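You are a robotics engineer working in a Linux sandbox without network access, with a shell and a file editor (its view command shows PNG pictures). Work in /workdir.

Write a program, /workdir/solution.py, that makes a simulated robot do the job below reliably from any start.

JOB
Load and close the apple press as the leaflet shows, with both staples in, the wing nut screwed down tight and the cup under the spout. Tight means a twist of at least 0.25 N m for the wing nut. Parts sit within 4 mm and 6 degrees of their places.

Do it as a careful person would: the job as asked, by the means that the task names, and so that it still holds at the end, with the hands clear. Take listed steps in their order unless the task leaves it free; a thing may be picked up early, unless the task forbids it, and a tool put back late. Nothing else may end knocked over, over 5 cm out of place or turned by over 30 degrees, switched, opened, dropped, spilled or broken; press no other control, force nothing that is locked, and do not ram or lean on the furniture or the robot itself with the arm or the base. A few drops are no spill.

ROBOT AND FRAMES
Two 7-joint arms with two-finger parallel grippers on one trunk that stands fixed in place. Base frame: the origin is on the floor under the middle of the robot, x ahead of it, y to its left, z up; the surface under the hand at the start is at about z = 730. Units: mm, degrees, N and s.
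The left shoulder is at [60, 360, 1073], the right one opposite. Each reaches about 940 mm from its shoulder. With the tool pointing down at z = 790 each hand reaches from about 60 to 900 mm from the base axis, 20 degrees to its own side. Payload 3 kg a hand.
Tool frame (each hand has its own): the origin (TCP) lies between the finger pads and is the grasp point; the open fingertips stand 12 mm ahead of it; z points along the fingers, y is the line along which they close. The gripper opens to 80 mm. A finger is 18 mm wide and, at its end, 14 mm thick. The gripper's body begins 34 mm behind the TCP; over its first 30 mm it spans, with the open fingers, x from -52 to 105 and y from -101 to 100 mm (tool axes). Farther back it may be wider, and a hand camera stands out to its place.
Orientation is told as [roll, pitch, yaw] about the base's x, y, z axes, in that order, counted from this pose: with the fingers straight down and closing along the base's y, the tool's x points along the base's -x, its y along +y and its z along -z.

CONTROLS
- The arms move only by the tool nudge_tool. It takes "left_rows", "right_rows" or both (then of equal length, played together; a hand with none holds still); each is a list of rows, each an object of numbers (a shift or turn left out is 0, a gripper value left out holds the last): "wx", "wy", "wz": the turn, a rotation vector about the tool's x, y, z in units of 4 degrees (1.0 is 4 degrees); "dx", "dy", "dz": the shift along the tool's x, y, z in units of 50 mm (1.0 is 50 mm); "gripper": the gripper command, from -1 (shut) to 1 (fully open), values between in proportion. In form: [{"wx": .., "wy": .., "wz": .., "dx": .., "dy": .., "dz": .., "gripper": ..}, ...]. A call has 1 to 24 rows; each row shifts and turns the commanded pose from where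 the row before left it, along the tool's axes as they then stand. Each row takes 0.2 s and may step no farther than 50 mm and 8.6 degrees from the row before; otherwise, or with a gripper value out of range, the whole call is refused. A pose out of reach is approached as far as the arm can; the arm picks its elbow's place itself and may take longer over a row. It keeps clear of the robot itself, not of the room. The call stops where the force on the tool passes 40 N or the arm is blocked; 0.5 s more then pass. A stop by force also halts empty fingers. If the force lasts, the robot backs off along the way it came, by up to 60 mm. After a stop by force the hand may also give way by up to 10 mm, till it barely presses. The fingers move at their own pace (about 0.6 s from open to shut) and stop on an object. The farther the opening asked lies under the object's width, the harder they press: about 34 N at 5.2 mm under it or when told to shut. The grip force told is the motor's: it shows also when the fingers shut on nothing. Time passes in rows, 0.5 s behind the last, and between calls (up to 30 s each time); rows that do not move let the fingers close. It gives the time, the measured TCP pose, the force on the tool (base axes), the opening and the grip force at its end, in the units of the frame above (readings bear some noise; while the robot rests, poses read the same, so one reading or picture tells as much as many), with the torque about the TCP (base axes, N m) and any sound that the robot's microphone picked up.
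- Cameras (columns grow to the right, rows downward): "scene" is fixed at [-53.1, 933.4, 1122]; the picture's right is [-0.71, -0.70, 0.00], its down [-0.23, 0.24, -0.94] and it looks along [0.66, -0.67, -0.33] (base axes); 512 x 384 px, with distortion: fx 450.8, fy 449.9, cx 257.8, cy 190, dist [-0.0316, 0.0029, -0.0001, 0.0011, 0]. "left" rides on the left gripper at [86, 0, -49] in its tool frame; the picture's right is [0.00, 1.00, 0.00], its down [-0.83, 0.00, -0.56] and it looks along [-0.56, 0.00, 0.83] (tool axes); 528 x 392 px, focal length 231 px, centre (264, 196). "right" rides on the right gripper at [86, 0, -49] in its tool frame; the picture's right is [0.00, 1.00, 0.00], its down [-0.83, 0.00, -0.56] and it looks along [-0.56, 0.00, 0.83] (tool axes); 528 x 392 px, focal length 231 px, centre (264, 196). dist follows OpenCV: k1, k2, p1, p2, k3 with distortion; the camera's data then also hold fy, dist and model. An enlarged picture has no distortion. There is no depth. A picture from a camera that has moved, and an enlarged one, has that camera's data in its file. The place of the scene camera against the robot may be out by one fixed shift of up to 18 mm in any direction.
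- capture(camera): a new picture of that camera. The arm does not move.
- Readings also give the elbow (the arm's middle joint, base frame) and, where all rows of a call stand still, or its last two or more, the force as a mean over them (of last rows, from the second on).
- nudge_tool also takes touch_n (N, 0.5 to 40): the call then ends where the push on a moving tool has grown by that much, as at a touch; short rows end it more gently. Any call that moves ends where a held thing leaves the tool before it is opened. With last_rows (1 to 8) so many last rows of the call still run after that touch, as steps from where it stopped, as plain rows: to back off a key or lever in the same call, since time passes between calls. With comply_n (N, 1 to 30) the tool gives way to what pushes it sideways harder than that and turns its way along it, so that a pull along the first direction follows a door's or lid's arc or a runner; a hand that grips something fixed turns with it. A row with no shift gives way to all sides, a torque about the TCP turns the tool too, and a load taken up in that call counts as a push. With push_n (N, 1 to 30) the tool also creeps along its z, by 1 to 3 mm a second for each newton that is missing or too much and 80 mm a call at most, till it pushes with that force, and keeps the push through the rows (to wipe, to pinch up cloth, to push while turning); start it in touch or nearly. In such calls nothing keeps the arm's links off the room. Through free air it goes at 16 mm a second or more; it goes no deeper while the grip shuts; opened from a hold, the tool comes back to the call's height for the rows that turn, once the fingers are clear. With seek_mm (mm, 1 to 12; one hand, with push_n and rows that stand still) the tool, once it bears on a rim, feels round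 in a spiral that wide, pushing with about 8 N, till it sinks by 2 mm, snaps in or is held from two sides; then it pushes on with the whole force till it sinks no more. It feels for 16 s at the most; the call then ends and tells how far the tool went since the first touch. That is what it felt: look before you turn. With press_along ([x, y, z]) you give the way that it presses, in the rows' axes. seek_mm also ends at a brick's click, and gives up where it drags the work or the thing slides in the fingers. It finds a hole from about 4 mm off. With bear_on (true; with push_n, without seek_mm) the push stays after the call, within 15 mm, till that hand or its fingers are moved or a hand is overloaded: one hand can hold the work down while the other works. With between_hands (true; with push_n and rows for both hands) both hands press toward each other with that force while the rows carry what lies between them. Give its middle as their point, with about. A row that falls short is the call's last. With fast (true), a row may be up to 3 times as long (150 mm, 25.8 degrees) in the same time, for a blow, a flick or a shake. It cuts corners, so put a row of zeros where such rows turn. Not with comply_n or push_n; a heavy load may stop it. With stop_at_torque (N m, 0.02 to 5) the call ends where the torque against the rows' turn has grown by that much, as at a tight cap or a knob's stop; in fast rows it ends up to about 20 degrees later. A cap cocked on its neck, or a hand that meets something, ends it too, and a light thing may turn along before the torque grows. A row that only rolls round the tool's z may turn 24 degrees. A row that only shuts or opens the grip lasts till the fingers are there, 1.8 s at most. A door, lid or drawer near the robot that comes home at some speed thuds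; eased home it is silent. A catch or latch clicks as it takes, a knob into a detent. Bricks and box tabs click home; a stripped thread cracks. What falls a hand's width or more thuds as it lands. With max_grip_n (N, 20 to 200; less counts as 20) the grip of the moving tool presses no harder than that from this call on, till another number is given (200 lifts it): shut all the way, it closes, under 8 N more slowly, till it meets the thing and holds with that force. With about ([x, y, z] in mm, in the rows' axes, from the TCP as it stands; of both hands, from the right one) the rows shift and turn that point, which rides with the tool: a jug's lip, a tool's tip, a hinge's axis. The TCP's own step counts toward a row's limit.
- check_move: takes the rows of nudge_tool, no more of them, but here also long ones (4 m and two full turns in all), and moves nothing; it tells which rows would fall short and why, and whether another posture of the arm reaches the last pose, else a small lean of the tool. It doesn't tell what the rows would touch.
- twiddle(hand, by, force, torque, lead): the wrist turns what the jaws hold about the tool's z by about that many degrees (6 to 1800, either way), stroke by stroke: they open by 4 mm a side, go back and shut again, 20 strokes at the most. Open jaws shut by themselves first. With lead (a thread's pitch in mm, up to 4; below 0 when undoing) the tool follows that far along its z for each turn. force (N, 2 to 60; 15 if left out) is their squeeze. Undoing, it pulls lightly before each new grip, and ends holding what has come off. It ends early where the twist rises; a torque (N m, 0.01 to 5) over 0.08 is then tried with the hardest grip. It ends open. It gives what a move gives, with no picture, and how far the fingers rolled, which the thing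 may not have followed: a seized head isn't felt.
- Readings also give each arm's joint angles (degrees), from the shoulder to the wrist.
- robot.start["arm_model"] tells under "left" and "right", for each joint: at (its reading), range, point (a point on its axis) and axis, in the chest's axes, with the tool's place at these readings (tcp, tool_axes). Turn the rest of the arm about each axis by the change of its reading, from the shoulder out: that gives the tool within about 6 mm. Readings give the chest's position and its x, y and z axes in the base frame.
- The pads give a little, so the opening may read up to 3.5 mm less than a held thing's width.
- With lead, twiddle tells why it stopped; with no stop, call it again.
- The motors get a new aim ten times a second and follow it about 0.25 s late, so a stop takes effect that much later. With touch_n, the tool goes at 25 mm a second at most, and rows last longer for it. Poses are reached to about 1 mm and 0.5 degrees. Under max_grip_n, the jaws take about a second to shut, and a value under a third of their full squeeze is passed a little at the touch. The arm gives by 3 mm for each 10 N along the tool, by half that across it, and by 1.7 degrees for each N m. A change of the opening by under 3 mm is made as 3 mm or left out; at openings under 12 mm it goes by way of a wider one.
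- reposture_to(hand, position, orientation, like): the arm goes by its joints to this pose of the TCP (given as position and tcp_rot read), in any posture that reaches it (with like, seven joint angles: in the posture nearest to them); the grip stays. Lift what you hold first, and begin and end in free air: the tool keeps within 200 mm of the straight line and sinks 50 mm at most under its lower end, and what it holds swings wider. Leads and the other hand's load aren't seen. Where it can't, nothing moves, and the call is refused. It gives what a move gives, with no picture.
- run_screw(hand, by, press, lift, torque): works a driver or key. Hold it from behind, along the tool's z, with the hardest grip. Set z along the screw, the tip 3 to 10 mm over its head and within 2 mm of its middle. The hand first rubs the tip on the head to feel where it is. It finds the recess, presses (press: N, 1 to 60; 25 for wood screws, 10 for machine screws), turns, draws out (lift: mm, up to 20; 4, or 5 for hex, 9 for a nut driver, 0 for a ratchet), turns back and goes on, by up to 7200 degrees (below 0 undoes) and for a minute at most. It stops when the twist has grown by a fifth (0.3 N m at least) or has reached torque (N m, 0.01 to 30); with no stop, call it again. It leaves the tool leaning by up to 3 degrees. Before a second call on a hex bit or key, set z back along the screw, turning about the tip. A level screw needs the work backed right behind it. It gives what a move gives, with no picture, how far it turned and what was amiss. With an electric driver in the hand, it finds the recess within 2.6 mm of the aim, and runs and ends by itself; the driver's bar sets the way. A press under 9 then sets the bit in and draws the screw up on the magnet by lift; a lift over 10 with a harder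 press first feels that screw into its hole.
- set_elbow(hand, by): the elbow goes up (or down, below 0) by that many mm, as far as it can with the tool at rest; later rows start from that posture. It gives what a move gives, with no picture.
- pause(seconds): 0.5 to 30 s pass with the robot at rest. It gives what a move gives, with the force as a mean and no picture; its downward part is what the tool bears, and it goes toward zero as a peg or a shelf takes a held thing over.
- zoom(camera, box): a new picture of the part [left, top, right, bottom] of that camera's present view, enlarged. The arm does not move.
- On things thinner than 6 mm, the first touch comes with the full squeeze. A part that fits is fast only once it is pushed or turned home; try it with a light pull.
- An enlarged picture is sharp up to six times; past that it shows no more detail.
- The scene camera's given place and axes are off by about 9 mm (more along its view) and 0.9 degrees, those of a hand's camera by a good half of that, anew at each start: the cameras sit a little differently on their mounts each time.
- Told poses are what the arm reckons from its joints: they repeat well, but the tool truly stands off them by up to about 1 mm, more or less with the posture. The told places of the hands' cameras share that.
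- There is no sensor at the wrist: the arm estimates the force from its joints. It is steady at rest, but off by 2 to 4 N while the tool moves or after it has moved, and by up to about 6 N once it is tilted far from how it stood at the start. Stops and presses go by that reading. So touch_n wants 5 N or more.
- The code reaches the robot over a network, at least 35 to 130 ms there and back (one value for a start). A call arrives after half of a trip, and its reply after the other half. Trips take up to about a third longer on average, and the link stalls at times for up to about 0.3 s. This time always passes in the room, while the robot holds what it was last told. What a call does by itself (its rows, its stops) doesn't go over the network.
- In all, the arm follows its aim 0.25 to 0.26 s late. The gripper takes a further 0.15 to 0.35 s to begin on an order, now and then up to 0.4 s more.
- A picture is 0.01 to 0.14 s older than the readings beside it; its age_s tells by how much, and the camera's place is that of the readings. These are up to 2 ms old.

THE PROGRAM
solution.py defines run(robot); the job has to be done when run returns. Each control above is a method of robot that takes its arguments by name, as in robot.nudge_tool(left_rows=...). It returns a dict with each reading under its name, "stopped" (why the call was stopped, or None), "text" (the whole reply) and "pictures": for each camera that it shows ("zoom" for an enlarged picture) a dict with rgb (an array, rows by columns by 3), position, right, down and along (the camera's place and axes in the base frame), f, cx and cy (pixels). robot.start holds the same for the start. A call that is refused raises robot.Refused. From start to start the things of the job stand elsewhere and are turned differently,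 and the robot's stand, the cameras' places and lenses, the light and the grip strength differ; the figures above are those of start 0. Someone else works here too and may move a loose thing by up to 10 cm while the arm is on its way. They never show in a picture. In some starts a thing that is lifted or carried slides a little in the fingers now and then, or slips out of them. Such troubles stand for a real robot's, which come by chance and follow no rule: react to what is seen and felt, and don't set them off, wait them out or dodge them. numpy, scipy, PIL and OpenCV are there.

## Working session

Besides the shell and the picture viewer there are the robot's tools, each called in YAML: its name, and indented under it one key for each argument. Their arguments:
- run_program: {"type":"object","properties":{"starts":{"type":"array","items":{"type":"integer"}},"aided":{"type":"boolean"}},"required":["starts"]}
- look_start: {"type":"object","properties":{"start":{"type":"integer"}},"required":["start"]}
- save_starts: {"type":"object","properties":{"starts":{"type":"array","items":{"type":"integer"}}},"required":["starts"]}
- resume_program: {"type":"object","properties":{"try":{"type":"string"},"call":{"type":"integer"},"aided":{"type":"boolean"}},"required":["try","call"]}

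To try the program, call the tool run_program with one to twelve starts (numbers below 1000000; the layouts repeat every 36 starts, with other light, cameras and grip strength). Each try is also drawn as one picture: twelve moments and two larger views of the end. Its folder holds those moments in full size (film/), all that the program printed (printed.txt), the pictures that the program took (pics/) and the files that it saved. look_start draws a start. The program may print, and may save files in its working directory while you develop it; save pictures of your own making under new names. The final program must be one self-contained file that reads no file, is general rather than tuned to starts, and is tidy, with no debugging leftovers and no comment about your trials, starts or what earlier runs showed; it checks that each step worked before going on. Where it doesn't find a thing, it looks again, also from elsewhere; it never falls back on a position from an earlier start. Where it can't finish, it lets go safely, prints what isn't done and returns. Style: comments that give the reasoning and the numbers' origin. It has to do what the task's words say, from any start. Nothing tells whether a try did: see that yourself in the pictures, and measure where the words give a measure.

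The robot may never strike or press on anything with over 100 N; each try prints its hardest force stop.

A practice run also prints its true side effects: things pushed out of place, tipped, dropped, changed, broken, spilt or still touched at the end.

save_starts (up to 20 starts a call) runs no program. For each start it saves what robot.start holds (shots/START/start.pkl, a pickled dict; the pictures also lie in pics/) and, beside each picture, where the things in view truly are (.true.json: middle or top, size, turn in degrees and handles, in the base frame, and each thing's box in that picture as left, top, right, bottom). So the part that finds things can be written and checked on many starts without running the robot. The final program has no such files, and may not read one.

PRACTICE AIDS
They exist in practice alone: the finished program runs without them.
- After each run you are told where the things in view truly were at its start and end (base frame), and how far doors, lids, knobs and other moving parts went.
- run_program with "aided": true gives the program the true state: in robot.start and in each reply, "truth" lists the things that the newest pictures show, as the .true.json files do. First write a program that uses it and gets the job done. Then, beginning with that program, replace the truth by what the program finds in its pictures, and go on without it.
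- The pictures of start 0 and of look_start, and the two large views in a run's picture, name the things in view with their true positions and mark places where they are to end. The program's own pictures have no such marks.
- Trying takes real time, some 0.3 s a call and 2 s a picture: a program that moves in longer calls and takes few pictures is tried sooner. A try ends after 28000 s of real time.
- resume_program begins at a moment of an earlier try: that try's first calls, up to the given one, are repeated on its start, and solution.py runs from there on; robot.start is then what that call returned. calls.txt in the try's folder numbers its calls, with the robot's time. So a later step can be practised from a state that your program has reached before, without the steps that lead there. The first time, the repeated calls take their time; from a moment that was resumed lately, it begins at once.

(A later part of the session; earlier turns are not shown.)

```bash
cd /workdir; cat dev/src/50*.py
```

```text
# ---------------------------------------------------------------- measuring in pictures

FAR = 5000.0  # the depth of a pixel that shows nothing known
DRAWS = np.vstack([np.zeros(6), np.random.default_rng(0).normal(size=(799, 6))])  # trial steps of a search


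def sample(image, pixels):
    """The image's values at an array of pixels; 0 outside it."""
    shape = pixels.shape[:-1] + image.shape[2:]
    if not pixels.size:
        return np.zeros(shape)
    return cv2.remap(image, np.float32(pixels).reshape(len(pixels), -1, 2), None, cv2.INTER_LINEAR).reshape(shape)


def doubled(normals):
    """Directions with their angle doubled, so that both signs of a contrast count alike."""
    x, y = normals[..., 0], normals[..., 1]
    return np.stack([x * x - y * y, 2 * x * y], -1)


def edges_of(colours):
    """Two fields of doubled directions: the edges' energy, and thin edges of strength 0 to 1."""
    dx, dy = (cv2.Sobel(colours, cv2.CV_32F, *order) / 8 for order in ((1, 0), (0, 1)))
    energy = np.dstack([(dx * dx - dy * dy).sum(2), (2 * dx * dy).sum(2)])
    size = norm(energy, axis=2) + 1e-6
    slope, angle = np.sqrt(size), np.arctan2(energy[..., 1], energy[..., 0]) / 2
    crest = cv2.Canny(np.int16(100 * slope * np.cos(angle)), np.int16(100 * slope * np.sin(angle)), 1, 1, L2gradient=True)
    return energy, energy * ((crest > 0) * strength(slope, cv2.GaussianBlur(colours[..., 0], (0, 0), 2)) / size)[..., None]


def strength(slope, brightness):
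    """0 for the grain and the table's mottling (under 1.5 % a pixel), 1 for a plain edge (5 %)."""
    return np.clip((slope / (brightness + 30) - 0.015) / 0.035, 0, 1)


def spread_out(thin, blur):
    """Thin edges blurred so that they keep their strength in their middle."""
    return cv2.GaussianBlur(thin, (0, 0), blur) * np.float32(blur * np.sqrt(2 * np.pi))


def tints_of(rgb):
    """Red against green and green against blue, as logarithms: shade hardly changes them."""
    logs = np.log(rgb + 6)
    return logs[..., :2] - logs[..., 1:]


class Camera:
    """How a hand camera truly sits against its told place, and the tint of the table in it."""

    def __init__(self):
        self.pose = np.eye(4)
        self.tint = None


class View:
    """A hand camera's picture, with the fingers that stand in it."""

    def __init__(self, picture, camera, tool, opening):
        self.camera, self.tool, self.fingers = camera, tool, fingers_at(tool, opening)
        axes = np.array([picture["right"], picture["down"], picture["along"]]).T
        self.told = frame(picture["position"], Rotation.from_matrix(axes).as_matrix())
        self.focal, self.centre = picture["f"], np.array([picture["cx"], picture["cy"]]) - 0.5
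        rgb = cv2.GaussianBlur(np.float32(picture["rgb"]), (0, 0), 0.8)
        self.tints = cv2.GaussianBlur(tints_of(rgb), (0, 0), 1.0)
        self.colours = rgb @ np.float32([[0.33, 1.2, 0], [0.34, -1.35, 1.2], [0.33, 0, -1.45]])
        self.energy, self.thin = edges_of(self.colours)
        self.blurred, self.likenesses = {}, {}
        # inside leaves out the border and the gripper's body, which reaches in from below.
        self.inside = np.pad(np.ones(np.subtract(rgb.shape[:2], 6), np.float32), 3)
        cv2.fillConvexPoly(self.inside, self.hull(apply(tool, box(-20, 20, -100, 100, -60, -34))), 0)

    @cached_property
    def free(self):
        """The part of the picture that is inside and not behind the fingers."""
        mask = self.inside.copy()
        for finger in self.fingers:
            for solid in FINGER.solids:
                corners = solid.corners[:, None] + 1.2 * box(-1, 1, -1, 1, -1, 1)
                cv2.fillConvexPoly(mask, self.hull(apply(finger.pose, corners.reshape(-1, 3))), 0)
        return mask

    @property
    def pose(self):
        return self.told @ self.camera.pose

    def hull(self, points):
        return cv2.convexHull(np.int32(np.rint(self.project(points))))

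    def depths(self, things):
        """For each pixel how far off the nearest of the things is; 0 where the view is not free."""
        pixels = np.mgrid[:self.free.shape[0]:2, :self.free.shape[1]:2][::-1].transpose(1, 2, 0) + 0.5
        rays = np.dstack([(pixels - self.centre) / self.focal, np.ones(pixels.shape[:2])]) @ self.pose[:3, :3].T
        rays = (rays / norm(rays, axis=2, keepdims=True)).reshape(-1, 3)
        depths = np.min([np.full(len(rays), FAR)] + [thing.reach(self.pose[:3, 3], rays) for thing in things], 0)
        depths = cv2.resize(np.float32(depths).reshape(pixels.shape[:2]), self.free.shape[::-1], interpolation=0)
        return self.free * cv2.erode(depths, np.ones((3, 3)))

    def sees(self, points, scene, mask):
        """Which points lie within the mask and behind nothing of the scene."""
        seen, eye = sample(mask, self.project(points)) > 0.99, self.pose[:3, 3]
        distance = norm(points - eye, axis=1)
        rays = (points - eye) / distance[:, None]
        for thing in scene:
            if seen.any():
                seen[seen] = thing.reach(eye, rays[seen]) > distance[seen] - 0.4
        return seen

    def project(self, points):
        local = apply(inv(self.pose), points)
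        return local[..., :2] / np.maximum(local[..., 2:], 1.0) * self.focal + self.centre

    def rates(self, points, pivot):
        """How the points' pixels move with three shifts (per mm) and three turns (per degree) of the pivot."""
        axes = self.pose[:3, :3].T @ pivot[:3, :3]
        local = apply(inv(self.pose), points)
        turns = np.cross(axes.T, (local - apply(inv(self.pose), pivot[:3, 3]))[:, None]) * np.radians(1)
        moves = np.concatenate([np.broadcast_to(axes.T, turns.shape), turns], 1) / local[:, None, 2:]
        return self.focal * (moves[..., :2] - moves[..., 2:] * (local[:, :2] / local[:, 2:])[:, None])

    def trace(self, thing, scene):
        """What is in sight of a thing's outline: points some 3 pixels apart, their pixels and normals."""
        points, directions = thing.kind.shape.outline(apply(inv(thing.pose), self.pose[:3, 3]), 3 / self.focal)
        points, directions = apply(thing.pose, points), directions @ thing.pose[:3, :3].T
        seen = self.sees(points, besides(scene, thing), self.inside if thing.kind is FINGERTIP else self.free)
        points, pixels = points[seen], self.project(points[seen])
        normals = (self.project(points + 0.1 * directions[seen]) - pixels)[:, ::-1] * [1, -1]
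        return points, pixels, normals / (norm(normals, axis=1)[:, None] + 1e-9)

    def agreement(self, pixels, normals, blur):
        """How well edges within about blur pixels run across the normals, summed over the last axis."""
        if blur not in self.blurred:
            self.blurred[blur] = spread_out(self.thin, blur)
        return np.clip((sample(self.blurred[blur], pixels) * doubled(normals)).sum(-1), 0, 1).sum(-1)

    def edges(self, pixels, normals, reach):
        """How far along each normal the likeliest edge within reach lies, and its strength."""
        steps = np.arange(-int(reach) - 2.0, int(reach) + 3)
        across = pixels[:, None] + steps[:, None] * normals[:, None]
        along = np.array([-1.5, 0, 1.5])[:, None] * (normals[:, ::-1] * [1, -1])[:, None, None]
        energy = sample(self.energy, across[:, :, None] + along).mean(2)
        slope = np.sqrt(np.maximum((energy * doubled(normals)[:, None]).sum(2), 0))
        before, peak, after = slope[:, :-2], slope[:, 1:-1], slope[:, 2:]
        places = steps[1:-1] + np.clip(0.5 * (after - before) / np.maximum(2 * peak - before - after, 1e-6), -0.5, 0.5)
        strong = strength(peak, sample(self.colours, across[:, 1:-1])[..., 0]) * ((peak >= before) & (peak > after))
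        best = np.arange(len(pixels)), (strong * peak ** 0.3 * np.exp(-(places / reach) ** 2)).argmax(1)
        return places[best], strong[best]

    def likeness(self, kind):
        """0 to 1: the kind's hue within some 20 degrees, at half its saturation or more; for print, many edges."""
        if kind not in self.likenesses and kind.tint is None:
            self.likenesses[kind] = np.minimum(cv2.GaussianBlur(norm(self.thin, axis=2), (0, 0), 7) * 12, 1)
        elif kind not in self.likenesses:
            tint = (self.tints - self.camera.tint) @ np.complex64([1, 1j]) / complex(*kind.tint)
            hue, saturation = np.angle(tint, deg=True) / 22, (np.abs(tint) - 0.25) / 0.35
            self.likenesses[kind] = np.float32(np.exp(-hue ** 2) * np.clip(saturation, 0, 1))
        return self.likenesses[kind]


class Body:
    """Things, or a camera, that may be off as one: by about spread, three shifts and three turns of the pivot."""

    def __init__(self, members, spread, pivot=None):
        self.members, self.spread = members, np.array(spread, float)
        self.pivot = frame(members[0].middle()) if pivot is None else pivot
        self.moved = np.zeros(6)  # in units of the spread

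    def move(self, step):
        change = self.pivot @ twist(step * self.spread) @ inv(self.pivot)
        for member in self.members:
            member.pose = change @ member.pose
        self.pivot = change @ self.pivot
        self.moved += step


def level(shift, turn):
    """The spread of a thing that stands on something level."""
    return shift, shift, 0, 0, 0, turn


def mount(camera):
    """The task gives a hand camera's place and axes as off by about 5 mm and 0.5 degrees."""
    return Body([camera], (3, 3, 3, 0.35, 0.35, 0.35), camera.pose)


def sightings(views, bodies, scene):
    """For each outline that the bodies move: its view, pixels and normals, and the pixels' rates."""
    slots = {member: k for k, body in enumerate(bodies) for member in body.members}
    spreads = np.array([body.spread for body in bodies])[..., None]
    for view in views:
        for thing in [member for member in slots if isinstance(member, Thing)] + view.fingers * (view.camera in slots):
            points, pixels, normals = view.trace(thing, scene)
            if len(points):
                rates = np.zeros((len(points), len(bodies), 6, 2))
                if thing in slots:
                    rates[:, slots[thing]] = view.rates(points, bodies[slots[thing]].pivot)
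                if view.camera in slots:
                    rates[:, slots[view.camera]] = -view.rates(points, view.pose)
                yield view, pixels, normals, (rates * spreads).reshape(len(points), -1, 2)


def search(views, body, scene):
    """Moves the body, coarse to fine, to where its outline meets the most edges."""
    for share in (1.0, 0.4, 0.15):
        steps, score, count = share * DRAWS * (body.spread > 0), 0.0, 1e-6
        for view, pixels, normals, rates in sightings(views, [body], scene):
            blur = 1.5 * 2 ** np.clip(np.rint(np.log2(share * np.median(norm(rates, axis=(1, 2))) / 5)), 0, 3)
            score += view.agreement(pixels[::3] + np.tensordot(steps, rates[::3], (1, 1)), normals[::3], blur)
            count += len(pixels[::3])
        body.move(steps[np.argmax(score / count - 0.004 * ((body.moved + steps) ** 2).sum(1))])


def refine(views, bodies, scene, reaches=(3.0, 2.0, 1.5)):
    """Least squares of the outlines against the nearest edges, for all bodies together."""
    for reach in reaches:
        rows = np.vstack([np.zeros((0, 6 * len(bodies) + 2))] + [
            np.column_stack([np.einsum("nki,ni->nk", rates, normals), *view.edges(pixels, normals, reach)])
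            for view, pixels, normals, rates in sightings(views, bodies, scene)])
        rates, offsets, weights = rows[:, :-2], rows[:, -2], rows[:, -1]
        moved = np.concatenate([body.moved for body in bodies])
        step = np.zeros_like(moved)
        for _ in range(5):
            # Neighbouring points share the model's errors, so each counts as 2 pixels unsure.
            weighted = rates.T * weights / (1 + (2 * (offsets - rates @ step) / reach) ** 2) ** 2 / 2.0 ** 2
            step = np.linalg.solve(weighted @ rates + np.eye(len(step)), weighted @ offsets - moved)
        for body, part in zip(bodies, step.reshape(-1, 6)):
            body.move(part)


def fit(views, body, scene):
    search(views, body, scene)
    refine(views, [body], scene)


def support(views, things, scene):
    """The share of the things' outlines in sight that lies on edges, and the number of their points."""
    found, count = 0.0, 0
    for view, thing in itertools.product(views, things):
        _, pixels, normals = view.trace(thing, scene)
        if len(pixels):
            offsets, weights = view.edges(pixels, normals, 2.0)
            found += weights @ np.exp(-(offsets / 1.5) ** 2)
            count += len(pixels)
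    return found / max(count, 1), count


def locate(views, things, scene, spreads, pivot=None, starts=None, least=25):
    """Fits things that move as one and tells the support of the fit; None with no more than least points in sight.

    It tries each of the spreads from each start of the first thing. A later fit has to be clearly
    better than an earlier one, the more so the fewer points it rests on and the farther it went.
    """
    kept, own = things[0].pose, [inv(things[0].pose) @ thing.pose for thing in things]
    best, result = -np.inf, None

    def put(pose):
        for thing, relative in zip(things, own):
            thing.pose = pose @ relative

    for spread, start in itertools.product(spreads, starts or [kept]):
        put(start)
        body = Body(things, spread, pivot)
        fit(views, body, scene)
        share, count = support(views, things, scene)
        merit = share - 0.006 * body.moved @ body.moved
        if count > least and merit > best + 0.04 + 4 / count:
            best, result, kept = merit, share, things[0].pose
    put(kept)
    return result


# ---------------------------------------------------------------- finding things

CELL = 3.0  # of the maps from above: about two pixels in the survey
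FOUND = 0.8
WORKSPACE = np.array([[150.0, -660.0], [1050.0, 1020.0]])  # the corners of what the hands reach over the table


def grid_over(window, z):
    x, y = np.meshgrid(*(np.arange(low, high, CELL) for low, high in window.T))
    return np.dstack([x, y, np.full_like(x, z)])


def overhead(views, depths, layers, grid):
    """The mean of the views' layers over a level grid. What lies at that height lines up, all else blurs."""
    total, weights = 0.0, 0.1
    for view, depth in zip(views, depths):
        pixels, rays = view.project(grid), grid - view.pose[:3, 3]
        distance = norm(rays, axis=2)
        weight = ((sample(depth, pixels) > distance) * (rays[..., 2] / distance) ** 2)[..., None]
        total, weights = total + weight * layers(view, pixels), weights + weight
    return np.float32(total / weights)


def table_tint(views):
    """Most of what the survey sees in the middle of the workspace is bare table."""
    grid = grid_over(WORKSPACE + [[150, 310], [-150, -420]], TABLE)
    return np.median(np.vstack([sample(view.tints, view.project(grid))[sample(view.free, view.project(grid)) > 0]
                                for view in views]), 0)


def table_outline(views):
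    """The hull of the largest patch that has the table's tint."""
    grid = grid_over(WORKSPACE, TABLE)
    bare = overhead(views, [view.depths([]) for view in views], lambda view, pixels: norm(
        sample(view.tints, pixels) - view.camera.tint, axis=2, keepdims=True) < 0.06, grid)[..., 0] > 0.6
    bare = cv2.morphologyEx(np.uint8(bare), cv2.MORPH_OPEN, np.ones((7, 7)))
    patches = cv2.findContours(bare, cv2.RETR_EXTERNAL, cv2.CHAIN_APPROX_SIMPLE)[0]
    return cv2.convexHull(max(patches, key=cv2.contourArea))[:, 0] * CELL + WORKSPACE[0]


def stencil(kind, pose, z):
    """A section of the part to match against maps of its colour and of edges; a perfect match gives 2."""
    size = CELL * int(kind.shape.radius / CELL + 5)
    grid = grid_over(np.array([[-size, -size], [size + 1, size + 1]]), z)
    inside = np.float32(kind.shape.holds(apply(inv(pose), grid), 1.2))
    around = cv2.dilate(inside, np.ones((7, 7))) - cv2.dilate(inside, np.ones((3, 3)))
    rim = edges_of(cv2.GaussianBlur(inside, (0, 0), 0.8)[..., None].repeat(3, 2))[0]
    return np.dstack([inside / inside.sum() - 0.6 * around / around.sum(), rim / norm(rim, axis=2).sum()])


def overlap(first, second):
    """Whether the first thing would reach into the second."""
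    return second.kind.shape.holds(apply(inv(second.pose) @ first.pose, first.kind.points), -1.5).mean() > 0.06


class Finder:
    """Looks in some views for a kind of part besides the known things, within a window of the table."""

    STEP = 8.0  # between the heights at which a fallen part is looked for

    def __init__(self, views, kind, known, table, window):
        self.views, self.kind, self.known, self.window = views, kind, known, window
        self.depths, self.relief, self.maps = [view.depths(known) for view in views], Relief(known), {}
        grid = grid_over(window, TABLE)
        inside = cv2.fillConvexPoly(np.zeros(grid.shape[:2], np.uint8), np.int32((table - window[0]) / CELL), 1)
        self.inside = cv2.erode(inside, np.ones((7, 7)))[..., None]
        self.floor = np.float32(self.relief.under(grid, 0) - TABLE)

    def map_at(self, z):
        """The part's colour and the edges at a height above the table."""
        def layers(view, pixels):
            edges = spread_out(edges_of(sample(view.colours, pixels))[1], 1.2)
            return np.dstack([sample(view.likeness(self.kind), pixels), edges])

        z = 2 * round(z / 2)
        if z not in self.maps:
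            self.maps[z] = self.inside * overhead(self.views, self.depths, layers, grid_over(self.window, TABLE + z))
        return self.maps[z]

    def guesses(self, rest, lifts, count):
        """The likeliest frames of the part in this rest, lifted off the table by one of the lifts."""
        stencils = [[stencil(self.kind, rest.at(0, 0, 0, yaw), z) for yaw in rest.yaws] for z in rest.levels]
        border = len(stencils[0][0]) // 2
        # A part can only lie as high as something near it holds it up.
        highest = cv2.dilate(self.floor, cv2.getStructuringElement(cv2.MORPH_ELLIPSE, (2 * border - 9,) * 2))
        scores, heights = np.zeros((2, len(rest.yaws), *self.floor.shape), np.float32)
        for lift in lifts:
            room = (self.floor < lift + self.STEP)[..., None]
            maps = [cv2.copyMakeBorder(room * self.map_at(lift + z), *[border] * 4, cv2.BORDER_CONSTANT) for z in rest.levels]
            score = np.mean([[cv2.matchTemplate(one, each, cv2.TM_CCORR) for each in turned]
                             for one, turned in zip(maps, stencils)], 0) * (lift < highest + self.STEP / 2)
            heights[score > scores], scores = lift, np.maximum(score, scores)
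        for _ in range(count):
            turn, row, column = best = np.unravel_index(scores.argmax(), scores.shape)
            yield rest.at(*(self.window[0] + CELL * np.array([column, row])), TABLE + heights[best], rest.yaws[turn])
            turns = np.arange(turn - 4, turn + 5) % len(scores)
            scores[turns, max(row - 6, 0):row + 7, max(column - 6, 0):column + 7] = 0

    def level_fits(self, pose):
        guess = Thing(self.kind, pose)
        turn = 6 if guess.rest.period else 0
        search(self.views, Body([guess], level(5 + self.kind.shape.radius / 15, turn)), self.known)
        # A basket half also matches well when it is turned by one stave.
        for staves in (0, 1, -1) if guess.rest is BASKET.upright else (0,):
            thing = Thing(self.kind, guess.pose @ upright(0, 0, 0, staves * STAVE_PITCH))
            refine(self.views, [Body([thing], level(4, turn))], self.known)
            yield thing

    def free_fit(self, pose):
        thing = Thing(self.kind, pose)
        for spread in ((5, 5, 6, 14, 14, 8), (3, 3, 3, 5, 5, 4)):
            fit(self.views, Body([thing], spread), self.known)
        return thing

    def merit(self, thing):
        """Mainly the outline's support, and the share of the surface in sight that has the right colour."""
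        share, count = support(self.views, [thing], self.known)
        points = apply(thing.pose, self.kind.points)
        colours = np.concatenate([sample(view.likeness(self.kind), view.project(points[view.sees(points, self.known, view.free)]))
                                  for view in self.views])
        return share * count / (count + 15) + 0.4 * colours.sum() / (len(colours) + 1)

    def held_up(self, thing):
        """Whether the thing lies on something, and not in it."""
        gap = self.relief.clearance([thing.pose], self.kind.points, 4)[0]
        return gap < 5 and apply(thing.pose, self.kind.shape.corners)[:, 2].min() > TABLE - 5

    def candidates(self, seats, fallen):
        for pose in seats:
            thing = Thing(self.kind, pose)
            refine(self.views, [Body([thing], thing.slack(2))], self.known)
            yield thing, 0.0
        for rest in self.kind.rests if fallen else self.kind.rests[:1]:
            if rest is not STAPLE.upright:
                for pose in self.guesses(rest, [0], 4 if fallen else 2 * self.kind.count + 4):
                    yield from ((thing, 0.0) for thing in self.level_fits(pose))
            if fallen:
                for pose in self.guesses(rest, np.arange(0, self.floor.max() + self.STEP, self.STEP), 8):
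                    if self.held_up(thing := self.free_fit(pose)):
                        yield thing, 0.06

    def find(self, seats=(), fallen=False):
        """The parts in sight, the surest first: upright on the table or at one of the seats, or if fallen, anyhow."""
        ranked = [(self.merit(thing) - doubt, thing) for thing, doubt in self.candidates(seats, fallen)]
        found = []
        for merit, thing in sorted(ranked, key=lambda pair: -pair[0]):
            if merit > FOUND and not any(overlap(thing, other) for other in self.known + found):
                found.append(thing)
        return found
```

```bash
cd /workdir; cat dev/src/60*.py
```

```text
# ---------------------------------------------------------------- the job

# Where the hands survey the table from, 360 mm above it: x, y, heading and lean.
STATIONS = {"right": [(680, -300, 0, 0), (640, -60, 25, 0), (450, -380, -70, 20), (450, -60, 60, 20), (560, -200, 160, 20)],
            "left": [(680, 250, 0, 0), (640, 600, 25, 0), (430, 620, 70, 20), (450, 200, -60, 20), (560, 400, -160, 20)]}
OTHER_STATIONS = {"right": [(720, -160, -30, 0), (600, -460, -100, 10), (400, -220, 0, 15), (560, -20, 110, 15)],
                  "left": [(720, 440, 30, 0), (580, 720, 100, 10), (400, 420, 0, 15), (580, 120, -110, 15)]}
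# The parts that are easiest to tell come first; what is known is left out of the later searches.
SEARCH_ORDER = (STAND, PLATE, NUT, BOARD, LEAFLET, HOLDER, BASKET, BAG, BLOCK, CUP)
SEEN, GONE = 0.45, 0.3  # an outline's support: a thing in its place has over 0.5, bare table under 0.2
IN_HAND = [(1.5, 0.5, 1, 1, 2, 1), (5, 0.5, 5, 2, 6, 3)]  # spreads in the tool's axes: as gripped, and slid
OFF_SHIFT, OFF_TURN = 3.0, 4.5  # the task's 4 mm and 6 degrees, less the cameras' error
TIGHT = 0.8  # N m: the task's 0.25, with room for a reading that is off by 0.2
MOST_TROUBLES = 8  # in one step


class Job:
    def __init__(self, link):
        self.hands = {name: Hand(link, name) for name in HANDS}
        self.planner = Planner({name: hand.arm for name, hand in self.hands.items()})
        self.steps = leaflet_steps()
        self.things, self.table, self.tight = [], None, False
        self.setbacks = Counter()  # for each choice of hand and grip

    def all_of(self, kind):
        return [thing for thing in self.things if thing.kind is kind]

    @property
    def stand(self):
        return self.all_of(STAND)[0]

    def press(self):
        return [self.stand] + [thing for thing in self.things if thing.place]

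    def open_places(self, step):
        return [place for place in step if all(thing.place is not place for thing in self.things)]

    # ------------------------------------------------------------ getting about

    def travel(self, hand, path, joints=None, strain=None):
        """Brings the hand to the path's start, in a posture from which it can follow the rest."""
        arm, load = hand.arm, hand.load()
        relief = Relief([thing for thing in self.things if thing is not hand.thing])
        pace = dict(step=30.0, turn=7.0) if hand.thing else {}
        if joints is None:
            (joints,), (strain,) = arm.solve(path[:1], relief)
        cost, way, _ = arm.best_way(hand.joints, hand.pose, path, relief, load)
        # A change of posture swings the hand about, so with a load it is the last resort.
        if cost < (IMPOSSIBLE if hand.thing else strain + 1.6) and hand.reaches(way):
            return hand.move(*way, **pace)
        gate = arm.gate(path[0])
        cost, way, joints = arm.best_way(joints, path[0], [gate], relief, load)
        if cost >= IMPOSSIBLE:
            raise Trouble(f"the {hand.name} hand finds no way")
        self.rise(hand)
        hand.reposture(gate, joints)
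        hand.move(*way[::-1], path[0], **pace)

    def rise(self, hand):
        relief = Relief([thing for thing in self.things if thing is not hand.thing])
        hand.move(*hand.arm.best_way(hand.joints, hand.pose, [hand.arm.gate(hand.pose)], relief, hand.load())[1])

    def park(self, hand):
        """Beside its own shoulder the hand is out of the other arm's way."""
        side = np.sign(hand.arm.shoulder[1])
        pose = frame((270, 620 * side, TABLE + 370), tool_axes(50 * side, 0))
        if apart(hand.pose, pose)[0] > 20:
            self.travel(hand, [pose])

    def call_up(self, name):
        for hand in self.hands.values():
            if hand.name != name:
                self.park(hand)
        return self.hands[name]

    # ------------------------------------------------------------ looking

    def survey(self):
        """Looks over the whole table, and again from elsewhere if something is missing."""
        views = []
        for stations in (STATIONS, OTHER_STATIONS):
            for name, spots in stations.items():
                hand = self.call_up(name)
                for x, y, heading, lean in spots:
                    self.travel(hand, [frame((x, y, TABLE + 360), tool_axes(heading, lean))])
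                    views.append(hand.look())
            if self.table is None:
                self.calibrate(views)
            self.recognise(views)
            if all(len(self.all_of(kind)) == kind.count for kind in SEARCH_ORDER + (STAPLE,)):
                return

    def calibrate(self, views):
        """The fingers show how each camera sits; the bare table shows its colour cast."""
        for hand in self.hands.values():
            own = [view for view in views if view.camera is hand.camera]
            for _ in range(2):
                fit(own, mount(hand.camera), [])
            hand.camera.tint = table_tint(own)
        self.table = table_outline(views)

    def recognise(self, views):
        for thing in [thing for thing in self.things if not thing.place and thing.kind is not STAND]:
            if (locate(views, thing, self.things, [thing.kind.slack(3)]) or 0) < SEEN:
                self.things.remove(thing)
        for kind in SEARCH_ORDER:
            missing = kind.count - len(self.all_of(kind))
            if missing:
                self.things += find(views, kind, self.things, self.table)[:missing]
            if kind in (BOARD, CUP):
                # Each thing is seen from several sides, which also trims the cameras' places.
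                bodies = [Body([thing], thing.kind.slack(5)) for thing in self.things if not thing.place]
                refine(views, bodies + [mount(hand.camera) for hand in self.hands.values()], self.things, (4, 3, 2, 1.5))
        for holder, side in itertools.product(self.all_of(HOLDER), (1, -1)):
            staple = Thing(STAPLE, holder.pose @ frame((0, side * HOLDER_SEAT, HOLDER_TOP - PRONG)))
            others = self.all_of(STAPLE)
            if len(others) < STAPLE.count and not any(overlap(staple, other) for other in others):
                if (locate(views, staple, self.things, [STAPLE.slack(1)]) or 0) > GONE:
                    self.things.append(staple)

    def confirm(self, views, thing, least=SEEN):
        """Measures a standing thing anew."""
        share = locate(views, thing, self.things, [thing.kind.slack(3), thing.kind.slack(12)])
        if share is not None and share < least:
            raise Lost(thing)

    def measure_press(self, views):
        fit(views, Body(self.press(), level(2.5, 1), self.stand.pose), self.things)
        share, count = support(views, self.stand, self.things)
        if count > 60 and share < GONE:
            raise Lost(self.stand)

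    def measure_held(self, hand, starts=None):
        """Takes a picture, measures how the part lies in the fingers and gives the view."""
        view = hand.look()
        share = locate([view], hand.thing, self.things, IN_HAND, view.tool, starts)
        if share is not None and share < GONE:
            raise Trouble(f"the {hand.thing.kind.name} does not lie in the fingers as it was gripped")
        hand.held = inv(view.tool) @ hand.thing.pose
        return view

    def misfit(self, thing, place):
        """How far a part is off its place, as a share of what is allowed."""
        errors = []
        for pose in place.poses():
            own = inv(self.stand.pose @ pose) @ thing.pose
            turn = norm(rotvec(own[:3, :3])) if place.period else tilt_of(own)
            middle = thing.kind.shape.middle
            errors.append(max(norm(apply(own, middle) - middle) / OFF_SHIFT, turn / OFF_TURN))
        return min(errors)

    # ------------------------------------------------------------ taking and giving

    def take(self, hand, plan):
        thing, grip = plan.thing, plan.grip
        self.travel(hand, plan.path, plan.joints, plan.strain)
        if not hand.reaches(plan.path[1:]):
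            raise Trouble(f"the {hand.name} arm cannot follow the way for the {thing.kind.name}")
        hand.jaws(plan.opening)
        views, planned = [hand.look()], thing.middle()
        self.confirm(views, thing)
        for other in self.things:
            if other is not thing and other not in self.press() and norm(other.middle() - planned) < 260:
                self.confirm(views, other, GONE)
        if norm(thing.middle() - planned) > 8:
            raise Trouble(f"the {thing.kind.name} has moved")
        tool = thing.pose @ grip.tool
        hand.move(shifted(tool, z=HOVER - 10))
        if hand.feel(tool):
            raise Trouble(f"the hand touched something on its way down to the {thing.kind.name}")
        # One more look, since the thing may have been moved during the way down.
        if (locate([hand.look()], Thing(thing.kind, thing.pose), self.others(thing), [thing.kind.slack(2)]) or 1) < GONE:
            raise Lost(thing)
        hand.settle(tool)
        hand.jaws(0)
        if abs(hand.width - grip.width) > (4 if grip.exact else 9):
            raise Trouble(f"the jaws shut to {hand.width:.0f} mm on the {thing.kind.name}, not to {grip.width:.0f}")
        hand.thing, hand.held, gripped = thing, inv(grip.seated), inv(hand.pose) @ thing.pose
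        hand.move(shifted(hand.pose, z=LIFT), step=12.0)
        self.measure_held(hand, [hand.pose @ hand.held, hand.pose @ gripped])

    def others(self, thing):
        return [other for other in self.things if other is not thing]

    def lower(self, hand, pose, fall=0.0):
        """Lowers the held part by feel to about this pose and tells whether it got down there."""
        tool = hand.tool_for(pose)
        if not (hand.pose[2, 3] > tool[2, 3] + 7 and hand.feel(shifted(tool, z=6), step=4.0)):
            hand.feel(shifted(tool, z=-10), step=1.2)
        return hand.pose[2, 3] - tool[2, 3] < fall + 2.8

    def give(self, hand, goal):
        """Carries the held part to the goal and lowers it there; it is still held afterwards."""
        self.travel(hand, [hand.tool_for(pose) for pose in (goal.outside(), goal.above(), goal.at())])
        if goal.place:
            self.measure_press([self.measure_held(hand)])
        # What catches on an edge is lifted and tried again a little to the side.
        for aside in ((0, 0), (0, 0), (1.5, 0), (0, 1.5), (-1.5, 0), (0, -1.5)):
            hand.move(hand.tool_for(goal.above()), step=15.0)
            view = self.measure_held(hand)
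            if goal.place:
                self.measure_press([view])
            if goal.place and hand.thing.kind is STAPLE:
                down = self.pin(hand, goal, view, aside)
            else:
                hand.settle(hand.tool_for(goal.at(*aside, goal.rise)))
                down = self.lower(hand, goal.at(*aside), goal.fall)
            if down:
                return
            hand.move(at_height(hand.pose, hand.tool_for(goal.above())[2, 3]), step=12.0)
        raise Trouble(f"the {hand.thing.kind.name} does not go down into its place")

    def pin(self, hand, goal, view, aside):
        """Puts a staple into the lugs and tells whether it went down.

        The halves may stand too far apart for both prongs at once. So the staple tilts, one
        prong goes in a little and draws its half up, and the other one follows as it rights itself.
        """
        halves, level_pose = self.all_of(BASKET), goal.at()
        refine([view], [Body([half], level(1.5, 1.5)) for half in halves], self.things)
        holes = np.vstack([apply(half.pose, [(x, HOLE_Y, LUG_TOP) for x in (HOLE_X, -HOLE_X)]) for half in halves])
        holes = apply(inv(level_pose), holes + self.stand.pose[:3, :2] @ aside)
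        lead, other = sorted(holes[np.argsort(norm(holes, axis=1))[:2]], key=lambda hole: -abs(hole[1]))
        side = np.sign(lead[1])
        line = (lead - other) / norm(lead - other)
        axes = rot([0, 0, -np.degrees(np.arcsin(side * line[0]))])

        def staple(tip, height, tilt):
            """The staple's frame with the leading tip at a height over a point."""
            return level_pose @ frame(tip + [0, 0, height], axes @ rot([-side * tilt, 0, 0])) @ frame((0, -side * HOLE_Y, 0))

        hand.move(hand.tool_for(staple(lead, 6, 15)), step=10.0, turn=4.0)
        hand.settle(hand.tool_for(staple(lead, 3, 15)))
        drawn = other + 2 * HOLE_Y * line
        for pose in (staple(lead, -4, 15), staple(drawn, -4, 15), staple(drawn, -5, 0)):
            if hand.feel(hand.tool_for(pose), step=1.0):
                return False
        return self.lower(hand, staple(drawn, -PRONG, 0))

    def release(self, hand, pose):
        """Lets go of the part, which then stands at about this pose, and gives two views of it."""
        thing, hand.thing = hand.thing, None
        thing.pose = pose
        hand.jaws(hand.width + RELEASE + 2)
        hand.move(shifted(hand.pose, z=HOVER / 2), step=10.0)
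        views = [hand.look()]
        hand.move(shifted(hand.pose, z=HOVER / 2))
        return views + [hand.look()]

    def transfer(self, plan):
        hand, thing, goal = self.call_up(plan.hand), plan.thing, plan.goal
        origin = Goal(thing.pose)
        try:
            self.take(hand, plan)
            self.give(hand, goal)
        except Trouble:
            if hand.thing:
                self.put_back(hand, origin)
            raise
        if thing.kind is NUT and goal.place:
            return self.screw_down(hand, goal.place)
        views = self.release(hand, goal.at())
        if goal.place:
            self.measure_press(views)
        self.confirm(views, thing, GONE)
        if goal.place and self.misfit(thing, goal.place) < 1:
            thing.place = goal.place
        else:
            thing.detours += 1

    def put_back(self, hand, origin):
        self.travel(hand, [hand.tool_for(shifted(origin.above(), z=30)), hand.tool_for(origin.at())])
        self.lower(hand, origin.at())
        self.release(hand, origin.at())

    # ------------------------------------------------------------ the wing nut

    def screw_down(self, hand, place):
        """Turns the nut, which the hand holds on the screw's tip, down in half turns till it is tight."""
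        nut, start = hand.thing, hand.pose
        nut.pose, nut.place, hand.thing = start @ hand.held, place, None
        axis, above_foot = start[:2, 3], start[2, 3] - nut.pose[2, 3]
        for _ in range(20):  # 12 mm at a pitch of 2 mm are 12 half turns
            before = hand.pose
            self.tight = self.stroke(hand)
            nut.pose = frame((*axis, hand.pose[2, 3] - above_foot), hand.pose[:3, :3] @ before[:3, :3].T @ nut.pose[:3, :3])
            height = hand.pose[2, 3]
            hand.jaws(56)
            hand.move(shifted(hand.pose, z=34))
            if self.tight:
                break
            # The pads may slip on the hub, so the wings are looked at. The fingers come down
            # 35 degrees ahead, close behind the wings, which they push once it gets hard.
            hand.roll(-180, 22.5)
            locate([hand.look()], nut, self.things, [level(1, 3), level(1, 20)])
            ahead = wrap(yaw_of(nut.pose) - 35 - yaw_of(hand.pose @ frame(axes=DOWN)), 180)
            tool = frame((*axis, height), tool_axes(yaw_of(hand.pose @ frame(axes=DOWN)) + ahead, 0))
            hand.move(shifted(tool, z=30))
            if hand.feel(tool):
                raise Trouble("the fingers touched the wing nut on their way down")
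            hand.settle(tool)
            hand.jaws(0)

    def stroke(self, hand):
        """Turns as far as the wrist goes, pushing lightly; tells whether the nut got tight."""
        while (room := hand.arm.roll_room(hand.joints)) > 8:
            if not hand.roll(min(room, 240), 10, push_n=5, stop_at_torque=0.5):
                continue
            # The torque reads true only at rest, so the last of the way goes in small steps.
            for _ in range(4):
                hand.roll(4, 2)
                if hand.reading("wrist_torque")[2] > TIGHT:
                    hand.roll(-4, 2)
                    return True
        return False

    # ------------------------------------------------------------ all steps

    def plan(self, places):
        kind = places[0].kind
        parts = [thing for thing in self.all_of(kind) if not thing.place]
        if not parts or not self.all_of(STAND):
            raise Trouble(f"the {(STAND if parts else kind).name} is not to be seen")
        # A part that lies on the press but not in its place is in the others' way.
        parts = [part for part in parts if part.pose[2, 3] > TABLE + BASE_TOP / 2] or parts
        goals = [Goal(pose, place, self.stand) for place in places for pose in place.poses()]
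        plans = self.planner.choose(self.things, parts, goals, self.table)
        if not plans:
            raise Trouble(f"no grip brings the {kind.name} to its place")
        return min(plans, key=lambda plan: plan.cost + self.setbacks[plan.hand, plan.grip])

    def clear_hands(self):
        """Opens the hands a little and takes them up."""
        for hand in self.hands.values():
            if hand.pose[2, 3] < TABLE + SCREW_TOP + 80:
                hand.thing = None
                hand.jaws(hand.width + RELEASE)
                hand.feel(shifted(hand.pose, z=HOVER), step=10.0, touch=15.0)
                self.rise(hand)

    def do_step(self, step):
        for attempt in range(len(step) * 3 + MOST_TROUBLES):
            places = self.open_places(step)
            if not places:
                return
            try:
                plan = self.plan(places)
                self.setbacks[plan.hand, plan.grip] += 1
                self.transfer(plan)
                self.setbacks[plan.hand, plan.grip] -= bool(plan.thing.place)
            except Trouble as trouble:
                print(f"Looking again: {trouble}.")
                self.clear_hands()
                if isinstance(trouble, Lost) and trouble.thing.kind is not STAND:
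                    self.things.remove(trouble.thing)
                self.survey()
        raise Trouble(f"the {step[0].kind.name} did not get into its place")

    def work(self):
        for hand in self.hands.values():
            hand.move(at_height(hand.pose, TABLE + 370))
        self.survey()
        for step in self.steps:
            self.do_step(step)

    def leave(self):
        self.clear_hands()
        for hand in self.hands.values():
            self.park(hand)

    def left_undone(self):
        undone = [f"{place.kind.name} not in place" for step in self.steps for place in self.open_places(step)]
        return undone + ["wing nut not tight"] * (not self.tight)


def carry_out(job):
    for action in (job.work, job.leave):
        try:
            action()
        except Trouble as trouble:
            print(f"Giving up: {trouble}.")
    undone = job.left_undone()
    print("Not done: " + "; ".join(undone) + "." if undone else "The press is loaded and closed, the cup is under the spout.")


def run(robot):
    carry_out(Job(Link(robot)))
```

```bash
cd /workdir; cat dev/dev.py dev/logs.py dev/build.sh tmp/f1.py tmp/p1.py dev/lay.py; ls; ls runs 2>/dev/null | head -50
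```

```text
# ======================================================= DEV ONLY
import pickle, traceback, time
KN={'press stand':(STAND,(40,0)),'basket half':(BASKET,(0,44)),'pomace bag':(BAG,(0,43.5)),'press board':(BOARD,(0,37.7)),'basket staple':(STAPLE,(0,0)),'press block':(BLOCK,(0,0)),'thrust plate':(PLATE,(0,0)),'juice cup':(CUP,(0,0)),'wing nut':(NUT,(0,0))}
LOG=[]; NOTES=[]; LINES=[]
def f1(v,n=1): return np.round(np.array(v,float),n).tolist()
def say(*a): LINES.append(' '.join(map(str,(len(LOG),)+a)))
_print=print
def print(*a): say('PRINT',*a); _print(len(LOG),*a)
class LogLink(Link):
    truth=None
    def call(self,tool,**a):
        r=super().call(tool,**a); d=dict(r)
        if d.get('pictures'):
            d['pictures']={k:{**v,'rgb':cv2.imencode('.jpg',v['rgb'],[1,97,cv2.IMWRITE_JPEG_SAMPLING_FACTOR,cv2.IMWRITE_JPEG_SAMPLING_FACTOR_444])[1]} for k,v in d['pictures'].items()} if tool=='capture' else {}
        LOG.append((tool,a,d))
        if tool=='capture': self.truth=r.get('truth')
        if r.get('stopped'): say('      stopped:',r['stopped'][:100])
        if tool=='check_move' and 'every row is in reach' not in r['text']: say('      check:',r['text'][:300])
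        if tool=='reposture_to': say('      reposture')
        for line in r['text'].split('\n'):
            if 'sound' in line.lower() or 'heard' in line.lower(): say('      ',line)
        return r
JOB=[None]
def terr(thing):
    tr=JOB[0].hands['left'].link.truth or []
    c=[t for t in tr if t['name'] in KN and KN[t['name']][0] is thing.kind]
    if not c: return ''
    m=apply(thing.pose,(*KN[c[0]['name']][1],thing.kind.shape.middle[2])); t=min(c,key=lambda t:norm(t['centre']-m))
    return f"err {f1(m-t['centre'])} {round(wrap(yaw_of(thing.pose)-t['yaw'],thing.kind.period or 1e-9),1)} tilt {round(tilt_of(thing.pose),1)}/{t['tilt']}"
_locate=locate
def locate(views,thing,scene,spreads,pivot=None,starts=None):
    p=thing.pose; m=thing.middle(); r=_locate(views,thing,scene,spreads,pivot,starts); tag='held' if pivot is not None else 'loc'
    if pivot is not None or thing.kind is JOB[0].kind or (r is not None and r<0.5):
        say('    ',tag,thing.kind.name,r and round(r,2),support(views,thing,scene)[1],'by',f1(thing.middle()-m),round(apart(p,thing.pose)[1],1),terr(thing))
    return r
_look=Hand.look
def look(self):
    v=_look(self); NOTES.append((len(LOG),self.name,self.pose,self.width,self.camera.pose.copy(),self.camera.tint,[(t.kind.name,t.pose.copy(),bool(t.place)) for t in JOB[0].things])); return v
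Hand.look=look
class DevJob(Job):
    kind=None
    def recognise(self,views):
        t=time.time(); super().recognise(views)
        say('survey',len(views),'missing',[k.name for k in SEARCH_ORDER+(STAPLE,) if len(self.all_of(k))<k.count],round(time.time()-t))
    def transfer(self,plan):
        g=plan.grip; self.kind=plan.thing.kind
        say('==',self.kind.name,plan.hand,'lean',g.lean,'roll',g.roll,'skew',round(g.skew),'cost',round(plan.cost,1),'place' if plan.goal.place else 'TABLE',f1(plan.thing.middle(),0),'grip',f1(g.tool[:3,3],0),'t',self.hands['left'].link.readings['time_s'])
        try: return super().transfer(plan)
        finally: self.kind=None
    def measure_press(self,views):
        p=self.stand.pose; super().measure_press(views)
        say('     press',f1(support(views,self.stand,self.things),2),'by',f1(self.stand.pose[:2,3]-p[:2,3]),round(apart(p,self.stand.pose)[1],1),terr(self.stand))
    def lower(self,hand,pose,fall=0.0):
        r=super().lower(hand,pose,fall); say('     lower',r,f1(hand.pose[:3,3]-hand.tool_for(pose)[:3,3]),'w',hand.width,'F',f1(hand.reading('wrist_force'))); 
        if not r: print('high',hand.thing.kind.name)
        return r
    def pin(self,hand,goal,view,aside):
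        r=super().pin(hand,goal,view,aside); say('     pin',r,[terr(b) for b in self.all_of(BASKET)])
        if not r: print('pin miss')
        return r
    def misfit(self,thing,place):
        r=super().misfit(thing,place); say('     misfit',round(r,2))
        if r>=1: print('misfit',thing.kind.name,round(r,2))
        return r
    def stroke(self,hand):
        r=super().stroke(hand); say('     stroke',r,f1(apply(inv(self.stand.pose),hand.pose[:3,3])),'w',hand.width,'F',f1(hand.reading('wrist_force')),'T',hand.reading('wrist_torque')[2]); return r
def run(robot):
    JOB[0]=job=DevJob(LogLink(robot))
    try: carry_out(job)
    except Exception: print(traceback.format_exc()[-900:])
    finally:
        open('dev.txt','w').write('\n'.join(LINES)+'\n'); pickle.dump((LOG,NOTES,robot.start['arm_model']),open('log.pkl','wb'))
import sys,pickle,glob; sys.path.insert(0,'/workdir/dev')
from lay import *
def load(run):
    return pickle.load(open(glob.glob(f'/workdir/runs/{run}*/log.pkl')[0],'rb'))
def montage(ims,cols,name='/workdir/tmp/a.png',gamma=0.75):
    ims=[(255*(np.asarray(i)[...,::-1]/255.)**gamma).astype(np.uint8) for i in ims]
    while len(ims)%cols: ims.append(np.zeros_like(ims[0]))
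    cv2.imwrite(name,np.vstack([np.hstack(ims[i:i+cols]) for i in range(0,len(ims),cols)]))
def label(im,t):
    im=np.ascontiguousarray(im).copy(); cv2.putText(im,str(t),(3,14),0,0.5,(255,255,0),1); return im
def things_in(truths):
    th=[]
    for tr in truths:
        for t in tr:
            if t['name'] in KN:
                x=thing(t)
                if not any(y.kind is x.kind and norm(y.middle()-x.middle())<15 for y in th): th.append(x)
    st=[t for t in th if t.kind is STAPLE]
    if len(st)==2:
        p=(st[0].pose[:3,3]+st[1].pose[:3,3])/2; th.append(Thing(HOLDER,upright(p[0],p[1],730,yaw_of(st[0].pose))))
    return th
def survey(LOG,notes):
    ns=[n for n in notes if n[1]=='survey']
    return [(n[2],LOG[n[0]-1][2]['pictures'][n[2]],n[6],n[7]) for n in ns],things_in([LOG[n[0]-1][2]['truth'] for n in ns])
def draw(view,things,scene=None,scale=2,gamma=0.8):
    im=cv2.resize(view.rgb,None,fx=scale,fy=scale,interpolation=cv2.INTER_CUBIC).copy()
    im=(255*(im/255.)**gamma).astype(np.uint8)
    m=cv2.resize(view.free,None,fx=scale,fy=scale)<0.5; im[m]=(im[m]*0.8+[0,0,50]).astype(np.uint8)
    for t in things:
        P,px,n=view.trace(t,things if scene is None else scene)
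        for u in px: cv2.circle(im,tuple(int(x) for x in np.round(((u+.5)*scale-.5)*4)),4,(0,255,0),-1,cv2.LINE_AA,2)
    return im
def mkview(pic,cam,tool,w):
    v=View(pic,cam,tool,w); v.rgb=pic['rgb']; return v
def f1(v,n=1): return np.round(np.array(v,float),n).tolist()
def six(T): return np.r_[T[:3,3],rotvec(T[:3,:3])]
RUNS=['018_start%d'%s for s in (40,41,42,43,44,45,47,48)]
def shots(LOG,notes,cams,tags=None,kinds=None):
    holder=[t for t in survey(LOG,notes)[1] if t.kind is HOLDER]
    for n in notes:
        if (tags is None or n[1] in tags) and (kinds is None or n[3] in kinds):
            r=LOG[n[0]-1][2]; th=[]
            for t in r['truth']:
                if t['name'] in KN:
                    x=thing(t); x.tilt=t['tilt']; x.truth=t; th.append(x)
            for h in holder: h.tilt=0
            yield n,mkview(r['pictures'][n[2]],cams[n[2]],n[6],n[7]),th+holder
def refcams(run):
    d=pickle.load(open('/workdir/tmp/refcams.pkl','rb'))[run]; cams={h:Camera() for h in HANDS}
    for h in HANDS: cams[h].pose=d[h]
    return cams
KINDS={k.name:k for k in (STAND,LEAFLET,HOLDER,BAG,BASKET,STAPLE,BOARD,BLOCK,PLATE,NUT,CUP)}
def view_at(LOG,n,cams=None):
    "n = note of the 019+ format"
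    pic=dict(LOG[n[0]-1][2]['pictures'][n[1]]); pic['rgb']=cv2.imdecode(pic['rgb'],1)
    if cams: cam=cams[n[1]]
    else: cam=Camera(); cam.pose,cam.tint=n[4],n[5]
    v=mkview(pic,cam,n[2],n[3]); v.truth=LOG[n[0]-1][2].get('truth',[]); v.call=n[0]; return v
def scene_at(n):
    th=[]
    for name,pose,placed in n[6]:
        t=Thing(KINDS[name],pose.copy()); t.place=placed or None; th.append(t)
    return th
def cams_at(NOTES,call=1e9):
    cams={}
    for n in NOTES:
        if n[5] is not None and (n[0]<=call or n[1] not in cams): c=cams[n[1]]=Camera(); c.pose,c.tint=n[4].copy(),n[5]
    return cams
def terr(th,truth):
    c=[t for t in truth if t['name'] in KN and KN[t['name']][0] is th.kind]
    if not c: return None
    m=apply(th.pose,(*KN[c[0]['name']][1],th.kind.shape.middle[2])); t=min(c,key=lambda t:norm(t['centre']-m))
    return f1(m-t['centre']),round(tilt_of(th.pose)),t['tilt']
#!/bin/bash
cd /workdir; cat dev/src/*.py > dev/press.py; cat dev/press.py $1 > solution.py; python3 -m py_compile solution.py
import sys,time; sys.path.insert(0,'/workdir/dev')
from logs import *
import press
def first(run):
    d=load(run); LOG,NOTES=d[:2]
    if run.startswith('018'):
        cams=refcams(run); pics,_=survey(LOG,NOTES); views=[mkview(p,cams[h],T,w) for h,p,T,w in pics]
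        for h in HANDS: cams[h].tint=table_tint([v for v in views if v.camera is cams[h]])
        truth=sum([LOG[n[0]-1][2]['truth'] for n in NOTES if n[1]=='survey'],[])
    else:
        cams=cams_at(NOTES)
        if 'right' not in cams: return
        views=[view_at(LOG,n,cams) for n in NOTES[:10]]; truth=sum([v.truth for v in views],[])
    table=table_outline(views); known=[]; t0=time.time(); out=[]
    for kind in (STAND, PLATE, NUT, BOARD, LEAFLET, HOLDER, BASKET, BAG, BLOCK, CUP, STAPLE):
        F=Finder(views,kind,known,table,WORKSPACE)
        seats=[h.pose@frame((0,s*HOLDER_SEAT,HOLDER_TOP-PRONG)) for h in known if h.kind is HOLDER for s in (1,-1,0)] if kind is STAPLE else []
        ranked=sorted([(F.merit(t)-d,support(views,[t],known)[0],t) for t,d in F.candidates(seats,False)],key=lambda p:-p[0])
        found=[]; ms=[]
        for m,sh,t in ranked:
            if not any(overlap(t,o) for o in known+found): found.append(t); ms.append((m,sh))
        good=found[:kind.count]; known+=good
        bad=[e for e in (terr(t,truth) for t in good) if e and norm(e[0])>5 and kind is not HOLDER and kind is not LEAFLET]
        out.append(f"{kind.name.split()[-1]} {ms[kind.count-1][0]:.2f}({ms[kind.count-1][1]:.2f})/"+(f"{ms[kind.count][0]:.2f}({ms[kind.count][1]:.2f})" if len(ms)>kind.count else '-')+(f' BAD{bad}' if bad else ''))
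    print(run,round(time.time()-t0),' '.join(out),flush=True)
for r in sys.argv[1:]: first(r)
import sys,time; sys.path.insert(0,'/workdir/dev')
from lay import *
def world(i):
    th,start=layout(i)
    m=np.array([t.middle()[1] for t in th]); c=round((m.min()+m.max())/100)*50
    table=np.array([[190,c-660],[1030,c-660],[1030,c+660],[190,c+660.]])
    for y in (c-300,c-250,c-350,c-200,c+300):
        lf=Thing(LEAFLET,upright(910,y,730,-89))
        if not any(LEAFLET.shape.holds(apply(inv(lf.pose)@t.pose,t.kind.points),8).any() for t in th): th.append(lf); break
    return th,start,table
if __name__=='__main__':
  for i in map(int,sys.argv[1:]):
    t0=time.time()
    th,start,table=world(i); pl=Planner({h:Arm(start,h) for h in HANDS}); stand=[t for t in th if t.kind is STAND][0]
    out=[]
    for step in leaflet_steps():
        todo=list(step)
        while todo:
            kind=todo[0].kind; cand=[t for t in th if t.kind is kind and t.place is None]
            if not cand: break
            goals=[Goal(p,pc,stand) for pc in todo for p in pc.poses()]
            plans=pl.choose(th,cand,goals,table)
            if plans:
                p=plans[0]; out.append(f"{kind.name[:3]}{'' if p.goal.place else '>T'}:{p.hand[0]}{p.grip.lean}{'' if p.grip.exact else '~'}/{p.cost:.0f}")
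                t,g=p.thing,p.goal
            else:
                t=cand[0];g=goals[0]; rel=Relief(th)
                takes=pl.takes([t.pose],kind.choices,rel)[0]; gives=pl.gives(goals,kind.choices,rel)
                mt=min([c for o,c in takes.values()],default=99); mg=min([c for v in gives.values() for _,c in v],default=99)
                out.append(f"{kind.name[:4].upper()}[take {mt:.1f} give {mg:.1f}]")
            t.pose=shifted(g.at(),z=-12*(kind is NUT and g.place is not None));t.place=g.place
            if g.place: todo.remove(g.place)
            else: t.detours+=1
    print(i,len(th),round(time.time()-t0),' '.join(out),flush=True)
import sys,pickle; sys.path.insert(0,'/workdir/dev')
from press import *
KN={'press stand':(STAND,(40,0)),'basket half':(BASKET,(0,44)),'pomace bag':(BAG,(0,43.5)),'press board':(BOARD,(0,37.7)),'basket staple':(STAPLE,(0,0)),'press block':(BLOCK,(0,0)),'thrust plate':(PLATE,(0,0)),'juice cup':(CUP,(0,0)),'wing nut':(NUT,(0,0)),'staple holder':(HOLDER,(0,0)),'leaflet':(LEAFLET,(0,0))}
def thing(t):
    k,c=KN[t['name']]
    return Thing(k,upright(t['centre'][0],t['centre'][1],t['foot_top_z'][0],t['yaw'])@frame((-c[0],-c[1],0)))
L=pickle.load(open('/workdir/tmp/layouts.pkl','rb'))
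def layout(i):
    th=[thing(t) for t in L[i%36]]
    st=[t for t in th if t.kind is STAPLE]
    if len(st)==2:
        p=(st[0].pose[:3,3]+st[1].pose[:3,3])/2; th.append(Thing(HOLDER,upright(p[0],p[1],730,yaw_of(st[0].pose))))
    return th,pickle.load(open(f'/workdir/shots/{i}/start.pkl','rb'))
__pycache__
dev
pics
runs
shots
solution.py
start0
tmp
002_start1
003_start3
005_start3
006_start3
007_start3
008_start3
009_start3
010_start3
011_start3
012_start3
013_start3
014_start3
015_start3
016_start3
017_start3
018_start40
018_start41
018_start42
018_start43
018_start44
018_start45
018_start47
018_start48
019_start39
019_start41
019_start43
019_start47
020_start3
```

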